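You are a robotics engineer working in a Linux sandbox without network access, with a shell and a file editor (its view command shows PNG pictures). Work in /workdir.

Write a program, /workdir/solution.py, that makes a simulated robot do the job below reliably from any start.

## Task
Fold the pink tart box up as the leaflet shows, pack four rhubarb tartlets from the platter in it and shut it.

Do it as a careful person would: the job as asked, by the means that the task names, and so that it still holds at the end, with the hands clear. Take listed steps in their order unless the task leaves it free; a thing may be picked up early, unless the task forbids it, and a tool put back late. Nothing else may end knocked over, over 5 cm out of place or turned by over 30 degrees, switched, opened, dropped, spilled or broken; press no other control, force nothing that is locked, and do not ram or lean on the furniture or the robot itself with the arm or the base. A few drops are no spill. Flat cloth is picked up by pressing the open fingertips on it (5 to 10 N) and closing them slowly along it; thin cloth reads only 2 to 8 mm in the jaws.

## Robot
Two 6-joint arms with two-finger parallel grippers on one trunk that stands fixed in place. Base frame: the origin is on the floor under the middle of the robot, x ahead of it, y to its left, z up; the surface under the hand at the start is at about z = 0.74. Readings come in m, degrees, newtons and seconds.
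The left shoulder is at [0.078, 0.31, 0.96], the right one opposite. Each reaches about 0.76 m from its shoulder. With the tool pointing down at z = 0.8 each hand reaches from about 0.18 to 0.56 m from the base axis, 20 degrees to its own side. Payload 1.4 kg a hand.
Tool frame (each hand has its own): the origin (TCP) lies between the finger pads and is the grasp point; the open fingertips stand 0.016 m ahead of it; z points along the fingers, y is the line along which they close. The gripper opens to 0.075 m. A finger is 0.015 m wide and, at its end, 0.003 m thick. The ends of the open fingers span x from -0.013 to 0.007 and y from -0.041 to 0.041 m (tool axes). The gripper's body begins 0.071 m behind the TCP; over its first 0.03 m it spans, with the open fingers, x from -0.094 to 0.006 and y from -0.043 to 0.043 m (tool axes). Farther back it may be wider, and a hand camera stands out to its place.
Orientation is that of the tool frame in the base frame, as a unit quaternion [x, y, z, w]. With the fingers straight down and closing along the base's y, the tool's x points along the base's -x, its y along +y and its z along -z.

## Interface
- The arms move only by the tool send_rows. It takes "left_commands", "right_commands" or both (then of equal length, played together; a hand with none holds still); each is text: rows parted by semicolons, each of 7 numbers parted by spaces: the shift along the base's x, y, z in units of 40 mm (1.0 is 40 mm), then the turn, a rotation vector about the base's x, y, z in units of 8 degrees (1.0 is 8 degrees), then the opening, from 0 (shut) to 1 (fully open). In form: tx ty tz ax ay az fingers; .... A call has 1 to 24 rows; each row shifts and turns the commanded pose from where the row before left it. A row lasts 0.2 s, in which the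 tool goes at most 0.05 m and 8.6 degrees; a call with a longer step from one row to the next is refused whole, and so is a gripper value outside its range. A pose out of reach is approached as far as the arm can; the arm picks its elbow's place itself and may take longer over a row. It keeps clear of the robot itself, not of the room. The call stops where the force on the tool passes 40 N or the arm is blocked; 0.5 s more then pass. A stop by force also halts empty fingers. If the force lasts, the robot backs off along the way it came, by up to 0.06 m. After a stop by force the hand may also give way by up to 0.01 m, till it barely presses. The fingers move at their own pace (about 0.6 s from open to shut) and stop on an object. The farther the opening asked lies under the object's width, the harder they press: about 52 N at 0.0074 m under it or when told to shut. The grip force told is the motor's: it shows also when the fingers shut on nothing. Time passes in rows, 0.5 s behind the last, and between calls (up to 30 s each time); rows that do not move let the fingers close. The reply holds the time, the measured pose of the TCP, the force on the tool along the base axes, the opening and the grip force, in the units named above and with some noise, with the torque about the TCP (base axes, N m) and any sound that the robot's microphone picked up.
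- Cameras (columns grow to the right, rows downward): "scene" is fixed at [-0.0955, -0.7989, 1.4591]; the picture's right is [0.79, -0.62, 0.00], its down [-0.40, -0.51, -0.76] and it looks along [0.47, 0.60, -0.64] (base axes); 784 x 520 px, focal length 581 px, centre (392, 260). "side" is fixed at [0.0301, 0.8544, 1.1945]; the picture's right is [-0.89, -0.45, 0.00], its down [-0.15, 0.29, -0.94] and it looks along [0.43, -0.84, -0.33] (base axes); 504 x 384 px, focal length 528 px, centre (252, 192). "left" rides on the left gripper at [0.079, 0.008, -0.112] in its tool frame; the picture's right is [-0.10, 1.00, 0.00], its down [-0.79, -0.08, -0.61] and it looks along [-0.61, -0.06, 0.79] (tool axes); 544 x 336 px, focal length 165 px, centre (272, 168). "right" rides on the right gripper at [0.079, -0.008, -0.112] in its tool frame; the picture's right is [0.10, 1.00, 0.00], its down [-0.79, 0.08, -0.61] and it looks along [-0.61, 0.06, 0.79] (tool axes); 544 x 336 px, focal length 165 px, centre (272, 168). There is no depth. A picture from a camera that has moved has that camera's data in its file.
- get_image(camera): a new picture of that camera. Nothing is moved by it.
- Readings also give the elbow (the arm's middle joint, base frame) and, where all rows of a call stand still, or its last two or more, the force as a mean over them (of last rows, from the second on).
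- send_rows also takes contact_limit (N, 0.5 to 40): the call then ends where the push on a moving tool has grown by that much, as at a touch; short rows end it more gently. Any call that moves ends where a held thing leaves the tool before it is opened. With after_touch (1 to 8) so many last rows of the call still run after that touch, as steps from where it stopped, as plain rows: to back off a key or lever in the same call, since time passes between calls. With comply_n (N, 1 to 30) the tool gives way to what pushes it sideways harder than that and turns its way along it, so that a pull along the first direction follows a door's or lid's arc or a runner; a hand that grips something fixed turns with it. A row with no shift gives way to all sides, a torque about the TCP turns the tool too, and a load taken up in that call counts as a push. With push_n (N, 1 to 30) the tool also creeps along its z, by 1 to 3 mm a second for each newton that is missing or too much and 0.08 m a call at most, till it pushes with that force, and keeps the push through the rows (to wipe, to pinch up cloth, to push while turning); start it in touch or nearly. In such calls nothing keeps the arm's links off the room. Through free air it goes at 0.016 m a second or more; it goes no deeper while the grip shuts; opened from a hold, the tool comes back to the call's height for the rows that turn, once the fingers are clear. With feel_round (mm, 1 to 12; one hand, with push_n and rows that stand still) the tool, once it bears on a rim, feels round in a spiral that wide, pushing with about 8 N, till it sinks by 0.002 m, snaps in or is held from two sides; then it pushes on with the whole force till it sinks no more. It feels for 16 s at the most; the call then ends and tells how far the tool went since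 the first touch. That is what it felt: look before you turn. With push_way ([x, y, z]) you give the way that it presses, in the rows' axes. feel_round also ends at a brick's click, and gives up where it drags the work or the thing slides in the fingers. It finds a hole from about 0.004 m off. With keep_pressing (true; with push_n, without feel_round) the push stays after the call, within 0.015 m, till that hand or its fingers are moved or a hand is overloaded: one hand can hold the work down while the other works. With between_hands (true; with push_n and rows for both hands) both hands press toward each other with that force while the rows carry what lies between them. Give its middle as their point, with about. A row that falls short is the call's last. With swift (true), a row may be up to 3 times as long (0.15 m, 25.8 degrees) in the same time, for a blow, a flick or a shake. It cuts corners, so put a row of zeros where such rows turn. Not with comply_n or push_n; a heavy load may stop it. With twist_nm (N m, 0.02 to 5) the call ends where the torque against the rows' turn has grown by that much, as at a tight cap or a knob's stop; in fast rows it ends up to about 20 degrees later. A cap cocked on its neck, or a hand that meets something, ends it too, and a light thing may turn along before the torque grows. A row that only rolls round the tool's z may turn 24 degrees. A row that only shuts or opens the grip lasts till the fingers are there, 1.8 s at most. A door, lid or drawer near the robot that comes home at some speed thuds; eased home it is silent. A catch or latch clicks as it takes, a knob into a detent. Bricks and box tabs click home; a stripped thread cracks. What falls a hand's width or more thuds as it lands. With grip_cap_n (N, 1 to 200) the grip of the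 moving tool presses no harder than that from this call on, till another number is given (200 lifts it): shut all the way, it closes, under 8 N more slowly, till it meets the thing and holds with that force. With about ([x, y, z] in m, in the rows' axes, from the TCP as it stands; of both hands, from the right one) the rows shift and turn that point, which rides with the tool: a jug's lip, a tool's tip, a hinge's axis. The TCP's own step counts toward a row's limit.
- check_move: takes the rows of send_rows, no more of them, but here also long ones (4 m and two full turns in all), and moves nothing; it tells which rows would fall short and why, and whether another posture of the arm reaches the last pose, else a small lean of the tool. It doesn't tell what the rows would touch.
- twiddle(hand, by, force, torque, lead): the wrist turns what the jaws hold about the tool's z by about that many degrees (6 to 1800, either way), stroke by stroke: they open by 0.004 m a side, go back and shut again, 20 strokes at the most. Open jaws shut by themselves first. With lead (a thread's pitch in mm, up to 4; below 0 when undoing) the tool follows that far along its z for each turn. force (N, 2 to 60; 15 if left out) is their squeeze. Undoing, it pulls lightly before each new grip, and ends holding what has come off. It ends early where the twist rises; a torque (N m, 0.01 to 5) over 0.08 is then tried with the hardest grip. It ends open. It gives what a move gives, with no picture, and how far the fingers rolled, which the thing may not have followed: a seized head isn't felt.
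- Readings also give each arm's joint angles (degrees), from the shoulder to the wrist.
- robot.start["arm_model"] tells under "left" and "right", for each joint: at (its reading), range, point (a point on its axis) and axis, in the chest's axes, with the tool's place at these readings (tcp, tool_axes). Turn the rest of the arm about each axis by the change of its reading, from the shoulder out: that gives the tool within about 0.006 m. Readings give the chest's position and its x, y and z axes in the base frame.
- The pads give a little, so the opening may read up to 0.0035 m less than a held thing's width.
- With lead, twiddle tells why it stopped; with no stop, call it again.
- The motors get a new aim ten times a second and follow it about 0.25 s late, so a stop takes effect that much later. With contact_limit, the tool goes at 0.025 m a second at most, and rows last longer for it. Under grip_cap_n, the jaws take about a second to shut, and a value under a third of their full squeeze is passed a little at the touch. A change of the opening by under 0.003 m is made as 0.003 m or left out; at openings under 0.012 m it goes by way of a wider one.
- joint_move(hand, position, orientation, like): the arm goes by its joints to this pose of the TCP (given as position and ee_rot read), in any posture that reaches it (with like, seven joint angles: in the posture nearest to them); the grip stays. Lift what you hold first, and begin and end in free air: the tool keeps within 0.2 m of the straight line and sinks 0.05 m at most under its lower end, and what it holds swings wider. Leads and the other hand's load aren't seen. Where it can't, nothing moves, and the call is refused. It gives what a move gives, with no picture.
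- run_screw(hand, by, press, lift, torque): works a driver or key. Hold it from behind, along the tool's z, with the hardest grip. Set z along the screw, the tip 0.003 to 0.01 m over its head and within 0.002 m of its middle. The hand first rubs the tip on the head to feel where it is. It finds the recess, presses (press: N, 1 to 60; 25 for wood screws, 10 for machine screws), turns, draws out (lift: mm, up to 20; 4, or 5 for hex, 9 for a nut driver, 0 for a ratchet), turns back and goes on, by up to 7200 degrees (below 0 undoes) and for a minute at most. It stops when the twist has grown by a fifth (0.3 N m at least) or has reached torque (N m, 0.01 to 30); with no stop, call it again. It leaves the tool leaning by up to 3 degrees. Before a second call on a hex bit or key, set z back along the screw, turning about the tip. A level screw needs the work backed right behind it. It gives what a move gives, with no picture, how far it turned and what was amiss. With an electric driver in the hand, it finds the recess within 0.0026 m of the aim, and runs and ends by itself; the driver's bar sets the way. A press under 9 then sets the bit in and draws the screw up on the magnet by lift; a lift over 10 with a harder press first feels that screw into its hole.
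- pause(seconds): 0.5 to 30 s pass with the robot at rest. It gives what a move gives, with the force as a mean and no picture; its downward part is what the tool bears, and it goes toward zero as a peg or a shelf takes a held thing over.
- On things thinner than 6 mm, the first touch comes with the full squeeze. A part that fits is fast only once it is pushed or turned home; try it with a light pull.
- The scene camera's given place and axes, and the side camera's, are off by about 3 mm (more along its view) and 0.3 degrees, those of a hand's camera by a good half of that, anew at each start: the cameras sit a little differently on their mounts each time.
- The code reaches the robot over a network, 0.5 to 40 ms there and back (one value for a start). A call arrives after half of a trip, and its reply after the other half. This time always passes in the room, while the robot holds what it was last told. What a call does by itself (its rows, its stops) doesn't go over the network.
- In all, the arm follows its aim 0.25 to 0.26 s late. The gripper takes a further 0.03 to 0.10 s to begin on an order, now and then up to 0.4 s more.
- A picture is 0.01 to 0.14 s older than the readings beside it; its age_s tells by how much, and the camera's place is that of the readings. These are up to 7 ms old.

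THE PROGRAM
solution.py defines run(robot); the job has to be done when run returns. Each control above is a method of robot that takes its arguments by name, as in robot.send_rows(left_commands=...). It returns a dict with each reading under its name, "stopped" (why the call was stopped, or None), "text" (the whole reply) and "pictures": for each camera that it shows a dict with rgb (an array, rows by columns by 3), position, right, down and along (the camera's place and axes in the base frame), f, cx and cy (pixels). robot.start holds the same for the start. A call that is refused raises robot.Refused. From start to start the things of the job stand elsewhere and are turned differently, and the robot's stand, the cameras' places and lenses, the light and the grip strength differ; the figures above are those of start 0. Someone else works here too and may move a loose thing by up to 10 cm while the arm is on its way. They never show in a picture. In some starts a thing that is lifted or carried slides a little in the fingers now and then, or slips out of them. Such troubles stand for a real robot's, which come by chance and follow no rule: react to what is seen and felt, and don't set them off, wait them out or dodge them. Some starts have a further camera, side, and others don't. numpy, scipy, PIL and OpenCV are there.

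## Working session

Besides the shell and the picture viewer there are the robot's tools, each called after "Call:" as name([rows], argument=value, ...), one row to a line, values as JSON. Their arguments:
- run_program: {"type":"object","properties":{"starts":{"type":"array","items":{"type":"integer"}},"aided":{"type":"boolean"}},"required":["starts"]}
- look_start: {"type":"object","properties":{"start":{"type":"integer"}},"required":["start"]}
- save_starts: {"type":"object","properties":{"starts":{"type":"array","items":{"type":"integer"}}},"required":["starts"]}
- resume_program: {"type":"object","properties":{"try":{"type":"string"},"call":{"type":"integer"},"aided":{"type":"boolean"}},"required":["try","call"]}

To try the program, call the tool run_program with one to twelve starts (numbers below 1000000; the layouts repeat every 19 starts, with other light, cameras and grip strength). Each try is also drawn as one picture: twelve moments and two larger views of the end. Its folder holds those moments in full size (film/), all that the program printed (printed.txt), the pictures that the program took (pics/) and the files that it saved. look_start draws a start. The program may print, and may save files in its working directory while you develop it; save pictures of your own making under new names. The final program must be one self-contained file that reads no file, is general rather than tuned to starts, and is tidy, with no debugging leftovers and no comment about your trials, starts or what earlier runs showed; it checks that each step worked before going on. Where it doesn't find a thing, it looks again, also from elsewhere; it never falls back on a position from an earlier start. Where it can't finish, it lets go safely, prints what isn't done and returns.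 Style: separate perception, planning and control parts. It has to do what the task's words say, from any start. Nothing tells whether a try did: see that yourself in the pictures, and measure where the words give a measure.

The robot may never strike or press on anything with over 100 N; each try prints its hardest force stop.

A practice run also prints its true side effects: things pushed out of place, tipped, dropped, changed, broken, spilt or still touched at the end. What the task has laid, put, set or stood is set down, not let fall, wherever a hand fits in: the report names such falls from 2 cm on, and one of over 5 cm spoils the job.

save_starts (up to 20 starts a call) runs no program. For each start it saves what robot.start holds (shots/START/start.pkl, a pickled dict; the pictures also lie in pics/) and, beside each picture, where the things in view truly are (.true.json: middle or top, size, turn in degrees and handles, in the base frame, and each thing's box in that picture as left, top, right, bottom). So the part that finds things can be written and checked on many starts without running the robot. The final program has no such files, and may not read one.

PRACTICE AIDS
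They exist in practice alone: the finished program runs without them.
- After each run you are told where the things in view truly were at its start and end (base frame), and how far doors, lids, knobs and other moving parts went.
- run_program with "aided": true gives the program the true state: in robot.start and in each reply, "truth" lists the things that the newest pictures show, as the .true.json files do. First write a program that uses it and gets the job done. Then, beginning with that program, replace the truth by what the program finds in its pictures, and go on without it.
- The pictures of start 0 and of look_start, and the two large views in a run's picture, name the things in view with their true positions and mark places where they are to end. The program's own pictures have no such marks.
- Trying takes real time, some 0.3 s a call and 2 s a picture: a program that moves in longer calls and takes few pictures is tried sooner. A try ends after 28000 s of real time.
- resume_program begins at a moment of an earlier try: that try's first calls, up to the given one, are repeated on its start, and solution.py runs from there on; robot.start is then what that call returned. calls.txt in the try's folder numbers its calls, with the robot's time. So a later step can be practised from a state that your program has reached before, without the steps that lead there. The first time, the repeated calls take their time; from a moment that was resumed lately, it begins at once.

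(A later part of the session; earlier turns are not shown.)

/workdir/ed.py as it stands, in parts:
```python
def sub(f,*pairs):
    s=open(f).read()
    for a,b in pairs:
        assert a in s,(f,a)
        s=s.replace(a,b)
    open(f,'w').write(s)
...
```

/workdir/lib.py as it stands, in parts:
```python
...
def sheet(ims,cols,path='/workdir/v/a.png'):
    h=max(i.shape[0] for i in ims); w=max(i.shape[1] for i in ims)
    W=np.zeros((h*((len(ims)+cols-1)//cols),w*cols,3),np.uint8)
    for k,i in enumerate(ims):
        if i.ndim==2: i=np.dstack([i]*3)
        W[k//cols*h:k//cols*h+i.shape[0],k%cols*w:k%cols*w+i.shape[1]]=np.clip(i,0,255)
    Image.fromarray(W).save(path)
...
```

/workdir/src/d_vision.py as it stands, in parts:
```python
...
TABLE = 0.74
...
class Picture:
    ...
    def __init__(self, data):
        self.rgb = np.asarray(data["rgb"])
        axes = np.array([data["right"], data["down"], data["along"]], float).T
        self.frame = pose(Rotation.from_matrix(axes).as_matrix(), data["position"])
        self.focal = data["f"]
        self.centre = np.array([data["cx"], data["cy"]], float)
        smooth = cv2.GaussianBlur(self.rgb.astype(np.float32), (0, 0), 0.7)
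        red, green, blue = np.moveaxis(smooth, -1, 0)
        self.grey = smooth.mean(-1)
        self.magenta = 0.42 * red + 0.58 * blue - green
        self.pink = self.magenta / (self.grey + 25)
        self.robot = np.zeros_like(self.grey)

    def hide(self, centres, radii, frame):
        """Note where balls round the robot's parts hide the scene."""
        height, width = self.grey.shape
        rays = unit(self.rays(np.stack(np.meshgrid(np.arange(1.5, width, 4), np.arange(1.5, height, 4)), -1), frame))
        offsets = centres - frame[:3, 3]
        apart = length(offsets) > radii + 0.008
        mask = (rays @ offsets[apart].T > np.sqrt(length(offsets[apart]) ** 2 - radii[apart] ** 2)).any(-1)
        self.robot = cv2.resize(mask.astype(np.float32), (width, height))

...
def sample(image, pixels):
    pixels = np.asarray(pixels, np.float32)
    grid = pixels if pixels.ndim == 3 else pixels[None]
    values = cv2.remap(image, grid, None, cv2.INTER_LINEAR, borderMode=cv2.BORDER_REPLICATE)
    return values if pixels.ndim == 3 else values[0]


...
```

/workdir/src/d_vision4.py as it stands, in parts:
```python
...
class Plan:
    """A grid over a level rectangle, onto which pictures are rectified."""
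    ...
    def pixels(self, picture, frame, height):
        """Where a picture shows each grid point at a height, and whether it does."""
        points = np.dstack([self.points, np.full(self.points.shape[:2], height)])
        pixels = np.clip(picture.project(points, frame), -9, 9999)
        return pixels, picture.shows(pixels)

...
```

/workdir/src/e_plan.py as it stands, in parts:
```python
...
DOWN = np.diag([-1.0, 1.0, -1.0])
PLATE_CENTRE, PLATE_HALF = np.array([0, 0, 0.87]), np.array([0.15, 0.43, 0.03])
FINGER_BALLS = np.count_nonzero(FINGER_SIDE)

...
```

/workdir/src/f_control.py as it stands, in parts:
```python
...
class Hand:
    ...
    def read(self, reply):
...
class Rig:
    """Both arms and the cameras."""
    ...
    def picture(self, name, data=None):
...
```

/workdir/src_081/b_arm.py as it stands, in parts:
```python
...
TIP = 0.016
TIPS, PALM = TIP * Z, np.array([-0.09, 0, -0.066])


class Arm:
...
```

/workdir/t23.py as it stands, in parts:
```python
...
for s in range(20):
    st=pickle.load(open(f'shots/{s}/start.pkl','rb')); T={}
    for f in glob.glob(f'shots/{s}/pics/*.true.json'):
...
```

```bash
cd /workdir && cat exp/dev.py exp/e31.py fake.py lib.py ed.py
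```

```text
import pickle, time, os
np.set_printoptions(precision=4,suppress=True,linewidth=200)
TN={'right side':'near','left side':'far','front wall':'front','wall top':'top','inner wall':'inner','back wall':'back','lid':'lid','lid flap':'flap',
    'right front ear':'near front ear','right back ear':'near back ear','left front ear':'far front ear','left back ear':'far back ear','right lid wing':'near wing','left lid wing':'far wing'}
SH={'near':'N','far':'F','front':'fr','top':'top','inner':'in','back':'bk','lid':'lid','flap':'flap','near front ear':'NF','near back ear':'NB','far front ear':'FF','far back ear':'FB','near wing':'NW','far wing':'FW'}
def truth_of(r):
    ang={}; box=None
    for t in r.get('truth') or []:
        if t['name'][14:] in TN and 'now' in t: ang[TN[t['name'][14:]]]=t['now']
        if t['name']=='pink tart box': box=[*t['centre'],(t['yaw']%360)-180,t['tilt']]
    return box,ang
def short(ang): return ' '.join(f'{SH[k]}={ang[k]:.0f}' for k in SH if k in ang and abs(ang[k])>0.6)
class Spy:
    def __init__(s,robot,n=0): s._r=robot; s.start=robot.start; s.Refused=robot.Refused; s.n=n; s.last=robot.start; s.t=0
    def __getattr__(s,k):
        f=getattr(s._r,k)
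        def g(**kw):
            s.n+=1; r=f(**kw); s.last=r; s.t=r.get('time_s',s.t)
            for kk,v in r.items():
                if not kk.startswith(('left_','right_','chest','left joints','right joints')) and kk not in('text','time_s','truth','pictures','taken','stops so far') and not kk.startswith('stopped in') and v: log('   !',s.n,kk[:30],str(v).replace('stopped in ','')[:200])
            return r
        return g
def checkpoint(rig,name,extra=None):
    r=rig.robot; rig.robot=None; rep=rig.reply; rig.reply=None
    pickle.dump((r.n,flat((rig,extra),{})),open(name+'.ck','wb')); rig.robot=r; rig.reply=rep
    print('CK',name,r.n,round(r.t))
def flat(o,seen):
    if isinstance(o,dict): return {k:flat(v,seen) for k,v in o.items()}
    if type(o) in (list,tuple): return type(o)(flat(v,seen) for v in o)
    if hasattr(o,'__dict__') and type(o).__name__ in globals():
        if id(o) in seen: return {'__ref':id(o)}
        seen[id(o)]=1
        return {'__cls':type(o).__name__,'__id':id(o),'d':flat(o.__dict__,seen)}
    return o
def unflat(o,seen):
    if isinstance(o,dict):
        if '__ref' in o: return seen[o['__ref']]
        if '__cls' in o:
            x=object.__new__(globals()[o['__cls']]); seen[o['__id']]=x; x.__dict__.update(unflat(o['d'],seen)); return x
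        return {k:unflat(v,seen) for k,v in o.items()}
    if type(o) in (list,tuple): return type(o)(unflat(v,seen) for v in o)
    return o
def restore(robot,path):
    n,f=pickle.load(open(path,'rb')); rig,extra=unflat(f,{})
    if robot: rig.robot=Spy(robot,n); rig.reply=robot.start; rig.heard=''
    return rig,extra
def snap(rig,name):
    p=rig.picture(name); d=rig.robot.last['pictures'][name]
    pickle.dump((name,d,p.joints,p.widths,truth_of(rig.robot.last),flat(rig.tracker,{})),open(f'p{rig.robot.n:04d}_{name}.pk','wb'))
    return p
class FakeTable:
    def distance(s,p):
        leaf=0.6+0.3*(p[...,2]-TABLE)-p[...,0]
        plat=np.hypot(np.maximum(length(p[...,:2]-(0.332,0.267))-0.12,0),np.maximum(p[...,2]-0.775,0))
        return np.minimum(leaf,plat)
    def support(s,p): return np.minimum(p[...,0]-0.2,p[...,1]+0.62)
class TruthEyes:
    def __init__(s,rig): s.rig=rig
    def look(s,*names):
        rig=s.rig; ps=[]; tr=rig.tracker
        for n in names:
            ps.append(snap(rig,n))
            for k,v in truth_of(rig.robot.last)[1].items(): tr.expect_crease(k,v,0.5)
        b=truth_of(rig.robot.last)[0]
        tr.expect_box([b[0]-.003,b[1],np.radians(b[3]-.5)] if b else None,0.003); keep=tr.state.copy(),tr.covariance.copy(); f=tr.update(ps)
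        if f<0.4: tr.state,tr.covariance=keep
        log(rig.robot.n,f'look {names} {f:.2f}')
    def tartlets_near(s,name,near,span=0.15):
        picture=snap(s.rig,name)
        found=find_tartlets(picture,s.rig.tracker.camera(picture)[0],near[2],near-span,near+span)
        return found[np.argsort(length(found-near))]
def start16(robot):
    rig=Rig(Spy(robot)); tr=rig.tracker
    tr.state,tr.covariance=pickle.load(open('/workdir/cal16.pkl','rb'))
    for h in rig.hands.values(): h.goal=h.q
    DEV['job']=Job(rig,TruthEyes(rig),FakeTable()); return DEV['job']
DEV={'seen':{},'shown':{}}
def log(*a):
    with open('trace.txt','a') as f: print(*a,file=f)
I=lambda v:','.join(str(round(x)) for x in v)
def changes(rig,key,tol=1.5):
    b,a=truth_of(rig.robot.last); old=DEV[key]; ch={k:v for k,v in a.items() if abs(v-old.get(k,0))>tol}; old.update(ch)
    db='' if not b else I(np.r_[apply(inverse(rig.tracker.box),np.array(b[:3]))[:2]*1e3,b[3]-np.degrees(rig.tracker['place'][2])])+(f' tilt{b[4]}' if b[4]>1 else '')
    return ' '.join([f'b{db}']+[f'{SH[k]}={v:.0f}' for k,v in ch.items()])
import sys
def _traced(name):
    f=getattr(Rig,name)
    def g(rig,h,*a,**k):
        r=f(rig,h,*a,**k); fr=sys._getframe(1)
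        if not isinstance(fr.f_locals.get('self'),Rig):
            B=inverse(rig.tracker.box); T=B@h.pose
            log(rig.robot.n,fr.f_code.co_name[:9],h.side[0],I(apply(T,(-.0035,0,TIP))*1e3),'d'+I((apply(T,TIPS)-apply(B@h.target,TIPS))*1e3),f"w{h.width*1e3:.1f} F{I(h.force)} g{rig.reply[h.side+'_grasp_force']:.0f}",changes(rig,'seen'),'FAIL' if r is False and name!='insist' else '')
            if fr.f_code.co_name in DEV.get('film',()): snap(rig,DEV.get('cam') or h.side)
        return r
    setattr(Rig,name,g)
for _n in ('glide','follow','grip','send','settle','insist','anchor'): _traced(_n)
def _told(cls,name):
    f=getattr(cls,name)
    def g(m,*a,**k):
        s=next((x for x in a if isinstance(x,Stroke)),None)
        tag=name+(f" {getattr(s,'name',s.kind)} {s.side[0]}{s.cost:.1f}" if s else '')
        if name in DEV.get('ck',()): DEV['job'].args=a; ck(DEV['job'],name+str(m.rig.robot.n))
        log('==',m.rig.robot.n,tag,I(m.tracker['place']*(1e3,1e3,57.3)))
        try: return f(m,*a,**k)
        finally:
            if name!='hold': print(m.rig.robot.n,tag,changes(m.rig,'shown',2.5))
    setattr(cls,name,g)
for _n in ('move_box','hold'): _told(Moves,_n)
for _n in ('raise_panel','crease','flatten','fold_ear','lift_front','roll_in','lift_back','raise_back','shut_lid','tuck'): _told(Folds,_n)
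_told(Packing,'pack')
def ck(job,name):
    job.planner.random=None; checkpoint(job.rig,name,job); job.planner.random=np.random.default_rng(0)
def back(robot,path):
    rig,job=restore(robot,'/workdir/runs/'+path+'.ck'); job.planner.random=np.random.default_rng(0); DEV['job']=job; return job
def run(robot):
    job=start16(robot); rig=job.rig
    job.eyes.look('left','right')
    for n in ('fold_sides','fold_ears','fold_front','fold_lid','fold_back'):
        getattr(job,n)(); ck(job,n)
    T=[(0.37,0.319),(0.386,0.232),(0.294,0.215),(0.278,0.302)]
    for t,sp in zip(T,SPOTS):
        t=np.r_[t,.748]; job.packing.pack(t,*job.planner.transfer(t,sp))
    ck(job,'packed'); DEV.update(ck=['tuck'],film=['tuck'],cam='side')
    job.shut(); rig.wait(5); snap(rig,'side'); print(changes(rig,'shown',.1))
# dry run of solution.py on an ideal robot, to catch plain errors
import sys,pickle,numpy as np,os,time
os.makedirs('/tmp/fk',exist_ok=True); os.chdir('/tmp/fk')
G={}; exec(compile(open('/workdir/solution.py').read(),'/workdir/solution.py','exec'),G)
st=pickle.load(open(f'/workdir/shots/{sys.argv[1] if len(sys.argv)>1 else 16}/start.pkl','rb'))
def send(self,hand,aims,opening=None,**o):
    hand.aim=aims[-1]; hand.motors=aims[-1]-np.where(hand.lead>0,*hand.friction)*hand.lead
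    hand.cap=o.get('grip_cap_n',getattr(hand,'cap',200))
    if opening is not None: hand.opening=float(np.ravel(opening)[-1]); hand.width=max(hand.opening,.048 if hand.cap==4 else .003)
    self.robot.n+=1; self.robot.t+=.2*len(aims)+.5
    return True
_a=G['Hand'].aims; G['Hand'].aims=lambda s,p,*f:_a(s,p)
G['Rig'].send=send; G['Rig'].wait=lambda s,t:setattr(s.robot,'t',s.robot.t+t); G['TruthEyes'].look=lambda *a,**k:True; G['TruthEyes'].tartlets_near=lambda s,n,t:np.array([t]); G['Folds'].seat=lambda s,h,k:(s.let_off(s.rig.other(h)),2)[1]
class Rb:
    start=st; Refused=Exception
    def get_image(s,camera): return {'pictures':st['pictures']}
    def pause(s,seconds): return st
t=time.time(); G['run'](Rb()); print('cpu',round(time.time()-t,1))
import glob,pickle,sys,json
from PIL import Image
for _f in sorted(glob.glob('/workdir/src/*.py')): exec(compile(open(_f).read(),_f,'exec'))
np.set_printoptions(precision=4,suppress=True,linewidth=190)
def sheet(ims,cols,path='/workdir/v/a.png'):
    h=max(i.shape[0] for i in ims); w=max(i.shape[1] for i in ims)
    W=np.zeros((h*((len(ims)+cols-1)//cols),w*cols,3),np.uint8)
    for k,i in enumerate(ims):
        if i.ndim==2: i=np.dstack([i]*3)
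        W[k//cols*h:k//cols*h+i.shape[0],k%cols*w:k%cols*w+i.shape[1]]=np.clip(i,0,255)
    Image.fromarray(W).save(path)
def fitcam(p,cam,angles={},reaches=(24,16,10,6,4,3,2,2)):
    c0=cam.copy()
    for reach in reaches:
        e=Edges(p,cam,angles)
        if len(e.pixels)<5: return cam,None,None,None
        r,ok=e.match(reach); J=e.slopes()[0]
        d=np.zeros(6)
        for it in range(4):
            w=ok/(1+((r-J@d)/(reach/(2 if it==0 else 5)))**2)
            Hh=(J.T*w)@J+np.diag([1/.02**2]*3+[1/.1**2]*3)*reach
            d=np.linalg.solve(Hh,(J.T*w)@r)
        cam=inverse(pose(turn(d[3:]),d[:3]))@cam
    return cam,e,(r-J@d,ok),Hh
def draw(p,cam,angles={},sc=2,col=(0,255,0)):
    im=cv2.resize(p.rgb,None,fx=sc,fy=sc,interpolation=cv2.INTER_CUBIC)
    e=Edges(p,cam,angles)
    for px,o in zip(e.pixels,e.outline): cv2.circle(im,tuple(np.round((px+.5)*sc-.5).astype(int)),1,col if o else (0,0,255),-1)
    return im
def boxpose(x,y,a): return pose(turn(Z*a),[x,y,TABLE+CARD/2])
exec(open('/workdir/exp/dev.py').read())
def loadpic(f):
    name,d,j,w,truth,tr=pickle.load(open(f,'rb')); p=Picture(d); p.name=name; p.joints=j; p.widths=w; p.truth=truth
    tr=unflat(tr,{}); c,r=map(np.concatenate,zip(*(tr.arm(s).balls(j[s][0]+tr.joint_error(s,*j[s]),w[s]) for s in SIDES))); p.hide(c,r+.003,tr.camera(p)[0])
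    return p,tr
def overlay(p,tr):
    a=(255*(p.rgb/255)**.7); a[...,1]+=30*p.robot; a=np.clip(a,0,255).astype('u1'); e=Edges(p,tr.view(p)[0],tr.angles); o,f,d=e.match(2); f&=abs(o)<1.2
    for px,ff,dd,ol in zip(e.pixels,f,d,e.outline): cv2.circle(a,(int(px[0]+.5),int(px[1]+.5)),1,((0,255,0) if ol else (0,255,255)) if ff else (255,0,0) if dd else (0,0,255),-1)
    return a[::-1,::-1] if p.name in SIDES else cv2.resize(a,None,fx=336/a.shape[0],fy=336/a.shape[0],interpolation=cv2.INTER_AREA)
def toolpose(tr,p,side):
    q,d=p.joints[side]; return tr.tool(side,q,d)[0]
def sub(f,*pairs):
    s=open(f).read()
    for a,b in pairs:
        assert a in s,(f,a)
        s=s.replace(a,b)
    open(f,'w').write(s)
def between(f,a,b,new):
    s=open(f).read(); i=s.index(a); j=s.index(b,i) if b else len(s)
    open(f,'w').write(s[:i]+new+s[j:])
```

```bash
cd /workdir && cat t18.py; cat t27.py; ls shots/0 shots/0/pics; cat shots/0/pics/*scene*.true.json | head -120
```

```text
from lib import *
# top views of the table from the scene (and side) camera
ims=[]
xs=np.arange(1.0,0,-.004); ys=np.arange(.6,-.95,-.004)
P=np.dstack([*np.meshgrid(xs,ys,indexing='ij'),np.full((len(xs),len(ys)),TABLE)])
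for k in range(19):
    st=pickle.load(open(f'shots/{k}/start.pkl','rb')); p=Picture(st['pictures']['scene'])
    px=p.project(P.reshape(-1,3)).reshape(*P.shape[:2],2); im=sample(p.rgb,px)*p.shows(px)[...,None]
    im=np.ascontiguousarray((255*(im/255)**.8).astype('u1'))
    for x in (.2,.4,.6,.8):
        for y in (-.8,-.6,-.4,-.2,0,.2,.4): cv2.circle(im,(int((.6-y)/.004),int((1-x)/.004)),1+(y==0),(0,255,255),-1)
    cv2.putText(im,str(k),(3,16),0,.6,(255,255,0),2); ims.append(im)
sheet(ims,5)
exec(open('/workdir/lib.py').read())
out=[]
for f in sorted(glob.glob('runs/08[235]_start16/p0*.pk')):
    p,tr=loadpic(f); t=time.time()
    if p.name not in SIDES: continue
    A=tr.angles
    for k in NAMES[1:]:
        if abs(A[k])>10 and tr.crease_sigma(k)<3: tr.expect_crease(k,None,3)
    tr.expect_box(shift=.004); q=tr.update([p]); b,a=p.truth; A=tr.angles
    db='' if not b else I(np.r_[(np.array(b[:2])-tr['place'][:2])*1e3,b[3]-np.degrees(tr['place'][2])])
    out.append(f"{f[6:8]}/{f[19:22]}{p.name[0]} {q:.2f} {db} "+' '.join(f'{SH[k]}{A[k]-v:+.0f}' for k,v in a.items() if abs(A[k]-v)>2.5))
print(' | '.join(out),time.time()-t)
shots/0:
pics
start.pkl

shots/0/pics:
000_left.json
000_left.png
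000_left.true.json
000_right.json
000_right.png
000_right.true.json
000_scene.json
000_scene.png
000_scene.true.json
000_side.json
000_side.png
000_side.true.json
{"time_s": 0.0, "things": [{"name": "pink tart box", "centre": [0.414, -0.271, 0.741], "size": [0.173, 0.183, 0.003], "yaw": 175.0, "tilt": 0, "foot_top_z": [0.74, 0.743], "box": [364, 260, 505, 360]}, {"name": "rhubarb tartlet", "centre": [0.417, 0.175, 0.76], "size": [0.055, 0.055, 0.024], "yaw": -40.0, "tilt": 0, "foot_top_z": [0.748, 0.771], "box": [288, 176, 313, 197]}, {"name": "pink tart box inside", "top": [0.414, -0.273, 0.743], "size": [0.146, 0.146], "yaw": 175.0}, {"name": "rhubarb tartlet", "centre": [0.463, 0.093, 0.76], "size": [0.055, 0.055, 0.024], "yaw": -114.0, "tilt": 0, "foot_top_z": [0.748, 0.771], "box": [326, 185, 351, 207]}, {"name": "rhubarb tartlet", "centre": [0.386, 0.05, 0.76], "size": [0.055, 0.055, 0.024], "yaw": -151.0, "tilt": 0, "foot_top_z": [0.748, 0.771], "box": [306, 206, 333, 230]}, {"name": "rhubarb tartlet", "centre": [0.34, 0.132, 0.76], "size": [0.055, 0.055, 0.024], "yaw": -77.0, "tilt": 0, "foot_top_z": [0.748, 0.771], "box": [266, 197, 293, 219]}, {"name": "gift crate", "centre": [0.495, 0.47, 0.76], "size": [0.266, 0.266, 0.04], "yaw": -90.0, "tilt": 0, "foot_top_z": [0.74, 0.78], "box": [262, 89, 323, 166]}, {"name": "pink tart box right front ear", "centre": [0.313, -0.144, 0.741], "handles": [[0.319, -0.122, 0.741]], "moves": "turns", "axis": [1.0, -0.09, 0.0], "pivot": [0.31, -0.173, 0.741], "now": -0.0, "shut_open": [90.0, 0.0], "box": [330, 277, 363, 305]}, {"name": "pink tart box right side", "centre": [0.303, -0.261, 0.741], "moves": "turns", "axis": [0.09, 1.0, 0.0], "pivot": [0.328, -0.263, 0.741], "now": 0.0, "shut_open": [90.0, 0.0], "box": [340, 295,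 422, 373]}, {"name": "pink tart box front wall", "centre": [0.424, -0.155, 0.741], "moves": "turns", "axis": [1.0, -0.09, 0.0], "pivot": [0.422, -0.18, 0.741], "now": -0.0, "shut_open": [90.0, 0.0], "box": [349, 246, 441, 294]}, {"name": "pink tart box wall top", "centre": [0.427, -0.126, 0.741], "moves": "turns", "axis": [1.0, -0.09, 0.0], "pivot": [0.426, -0.13, 0.741], "now": -0.0, "shut_open": [90.0, 0.0], "box": [349, 245, 424, 277]}, {"name": "pink tart box inner wall", "centre": [0.429, -0.098, 0.741], "handles": [[0.43, -0.082, 0.741]], "moves": "turns", "axis": [1.0, -0.09, 0.0], "pivot": [0.427, -0.123, 0.741], "now": 0.0, "shut_open": [90.0, 0.0], "box": [338, 233, 423, 275]}, {"name": "pink tart box right back ear", "centre": [0.293, -0.377, 0.741], "handles": [[0.295, -0.399, 0.741]], "moves": "turns", "axis": [-1.0, 0.09, 0.0], "pivot": [0.294, -0.349, 0.741], "now": 0.0, "shut_open": [90.0, 0.0], "box": [397, 360, 442, 395]}, {"name": "pink tart box back wall", "centre": [0.404, -0.387, 0.741], "moves": "turns", "axis": [-1.0, 0.09, 0.0], "pivot": [0.406, -0.362, 0.741], "now": -0.0, "shut_open": [90.0, 0.0], "box": [423, 317, 526, 382]}, {"name": "pink tart box left front ear", "centre": [0.535, -0.164, 0.741], "handles": [[0.527, -0.14, 0.741]], "moves": "turns", "axis": [1.0, -0.09, 0.0], "pivot": [0.533, -0.193, 0.741], "now": -0.0, "shut_open": [90.0, 0.0], "box": [425, 238, 462, 260]}, {"name": "pink tart box left side", "centre": [0.525, -0.281, 0.741], "moves": "turns", "axis": [-0.09, -1.0, 0.0], "pivot": [0.5, -0.278, 0.741], "now": 0.0, "shut_open": [90.0, 0.0], "box": [442, 251, 526, 316]}]}
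```

```bash
cd /workdir && cat > t30.py <<'E'
exec(open('lib.py').read())
ims=[]
for s in range(19):
    st=pickle.load(open(f'shots/{s}/start.pkl','rb'))
    a=cv2.resize(np.asarray(st['pictures']['scene']['rgb']),None,fx=.5,fy=.5,interpolation=cv2.INTER_AREA)
    cv2.putText(a,f"{s} {'S' if 'side' in st['pictures'] else ''}",(5,20),0,.7,(255,255,0),2); ims.append(a)
sheet(ims,4)
E
python3 t30.py
```

```text
(no output)
```

View /workdir/v/a.png

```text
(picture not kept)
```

```bash
cd /workdir && df -h . | tail -1 && du -sh runs && ls runs/085_start16 runs/085_start16/pics | head -40 && cat > t31.py <<'E'
exec(open('lib.py').read())
for s in range(20):
    T={}
    for f in glob.glob(f'shots/{s}/pics/*.true.json'):
        for t in json.load(open(f))['things']:
            if not t['name'].startswith(('pink','rhub')): T[t['name']]=t
    st=pickle.load(open(f'shots/{s}/start.pkl','rb'))
    print(s,np.round(st['left_position'],2),np.round(st['right_position'],2),' '.join(f"{k[:12]}{t.get('centre')}{t.get('size') if s<2 else ''}{t.get('yaw')}" for k,t in T.items() if s<1 or 'leaf' in k or 'plat' in k))
E
python3 t31.py
```

```text
/dev/vda        252G  3.1G   79G   4% /
1.4G	runs
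runs/085_start16:
calls.txt
film
film.png
p0458_left.pk
p0461_right.pk
p0466_left.pk
p0468_side.pk
p0471_right.pk
p0474_side.pk
p0476_side.pk
p0478_side.pk
p0480_side.pk
p0482_side.pk
p0484_side.pk
p0486_side.pk
p0488_side.pk
p0490_side.pk
p0492_side.pk
p0496_left.pk
p0498_side.pk
pics
printed.txt
solution.py
trace.txt
tuck464.ck

runs/085_start16/pics:
513_left.json
513_left.png
516_right.json
516_right.png
521_left.json
521_left.png
523_side.json
523_side.png
526_right.json
526_right.png
529_side.json
529_side.png
0 [0.35 0.49 0.95] [ 0.29 -0.17  1.  ] gift crate[0.495, 0.47, 0.76][0.266, 0.266, 0.04]-90.0
1 [0.34 0.2  0.95] [ 0.31 -0.11  0.95] platter[0.326, 0.163, 0.744][0.17, 0.18, 0.008]140.0
2 [0.29 0.16 1.01] [ 0.32 -0.09  0.98] platter[0.299, 0.192, 0.744]92.0
3 [0.32 0.23 0.99] [ 0.26 -0.08  1.  ] platter[0.604, 0.211, 0.744]134.0
4 [0.33 0.52 0.95] [ 0.36 -0.16  0.95] 
5 [0.32 0.09 0.95] [ 0.35 -0.18  0.95] platter[0.293, 0.083, 0.744]28.0
6 [0.28 0.18 1.01] [ 0.31 -0.11  0.95] 
7 [0.33 0.22 0.98] [ 0.31 -0.11  0.95] platter[0.466, 0.211, 0.744]142.0
8 [0.26 0.46 1.  ] [ 0.3  -0.15  1.02] 
9 [0.3  0.15 0.98] [ 0.26 -0.08  0.99] platter[0.371, 0.199, 0.744]-115.0
10 [0.35 0.5  0.95] [ 0.33 -0.22  0.95] 
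11 [0.31 0.24 0.95] [ 0.27 -0.05  0.95] platter[0.319, 0.22, 0.744]-138.0
12 [0.28 0.43 1.  ] [ 0.33 -0.23  1.01] platter[0.397, 0.046, 0.744]164.0
13 [0.34 0.36 0.99] [ 0.27 -0.01  0.95] platter[0.415, 0.296, 0.744]139.0
14 [0.33 0.23 0.95] [ 0.32 -0.1   0.95] platter[0.472, 0.189, 0.744]80.0
15 [0.22 0.51 0.99] [ 0.27 -0.03  0.95] 
16 [0.36 0.39 0.95] [0.27 0.04 0.95] platter[0.332, 0.267, 0.744]101.0
17 [0.27 0.06 0.98] [ 0.37 -0.29  0.95] platter[0.387, 0.05, 0.744]-106.0
18 [0.28 0.29 1.03] [ 0.27 -0.02  0.95] platter[0.437, 0.272, 0.744]152.0
19 [0.35 0.49 0.95] [ 0.38 -0.19  0.95] 
```

```bash
cd /workdir && cp -r src src_085 && python3 - <<'E'
exec(open('ed.py').read())
sub('src/e_plan.py',("PLATE_CENTRE, PLATE_HALF = np.array([0, 0, 0.87]), np.array([0.15, 0.43, 0.03])\n",""))
sub('src/b_arm.py',("TIPS, PALM = TIP * Z, np.array([-0.09, 0, -0.066])\n","TIPS, PALM = TIP * Z, np.array([-0.09, 0, -0.066])\nPLATE_CENTRE, PLATE_HALF = np.array([0, 0, 0.87]), np.array([0.15, 0.43, 0.03])  # bears both arms\n"))
sub('src/d_vision.py',('''"""Note where balls round the robot's parts hide the scene."""''','''"""Note where the robot's plate, and balls round its arms, hide the scene."""'''),
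("        self.robot = cv2.resize(mask","        ends = [(PLATE_CENTRE + sign * PLATE_HALF - frame[:3, 3]) / (rays + 1e-9) for sign in (-1, 1)]\n        mask |= np.minimum(*ends).max(-1, initial=0) < np.maximum(*ends).min(-1)\n        self.robot = cv2.resize(mask"),
("        self.magenta = 0.42 * red + 0.58 * blue - green\n        self.pink = self.magenta / (self.grey + 25)\n","        self.pink = (0.42 * red + 0.58 * blue - green) / (self.grey + 25)\n        self.yellow = (0.3 * red + 0.7 * green - blue) / (self.grey + 25)\n"))
E
grep -n magenta src/*.py; cat > t32.py <<'E'
exec(open('lib.py').read())
ims=[]
class Rb: pass
for s in (3,10,14,18):
    Rb.start=st=pickle.load(open(f'shots/{s}/start.pkl','rb')); rig=Rig(Rb)
    plan=Plan((0.05,-.7),(.85,.5),.004)
    for n in ('scene','side','left','right'):
        p=rig.picture(n,st['pictures'][n]); px,sh=plan.pixels(p,p.frame,TABLE)
        a=sample(p.rgb,px)*sh[...,None]*(1-.6*sample(p.robot,px))[...,None]; y=sample(p.yellow,px)*sh
        ims.append(np.vstack([a[::-1],cv2.applyColorMap(np.clip(y*255/.8+32,0,255).astype('u1'),cv2.COLORMAP_JET)[::-1,:,::-1]]))
sheet(ims,8)
E
python3 t32.py
```

```text
(no output)
```

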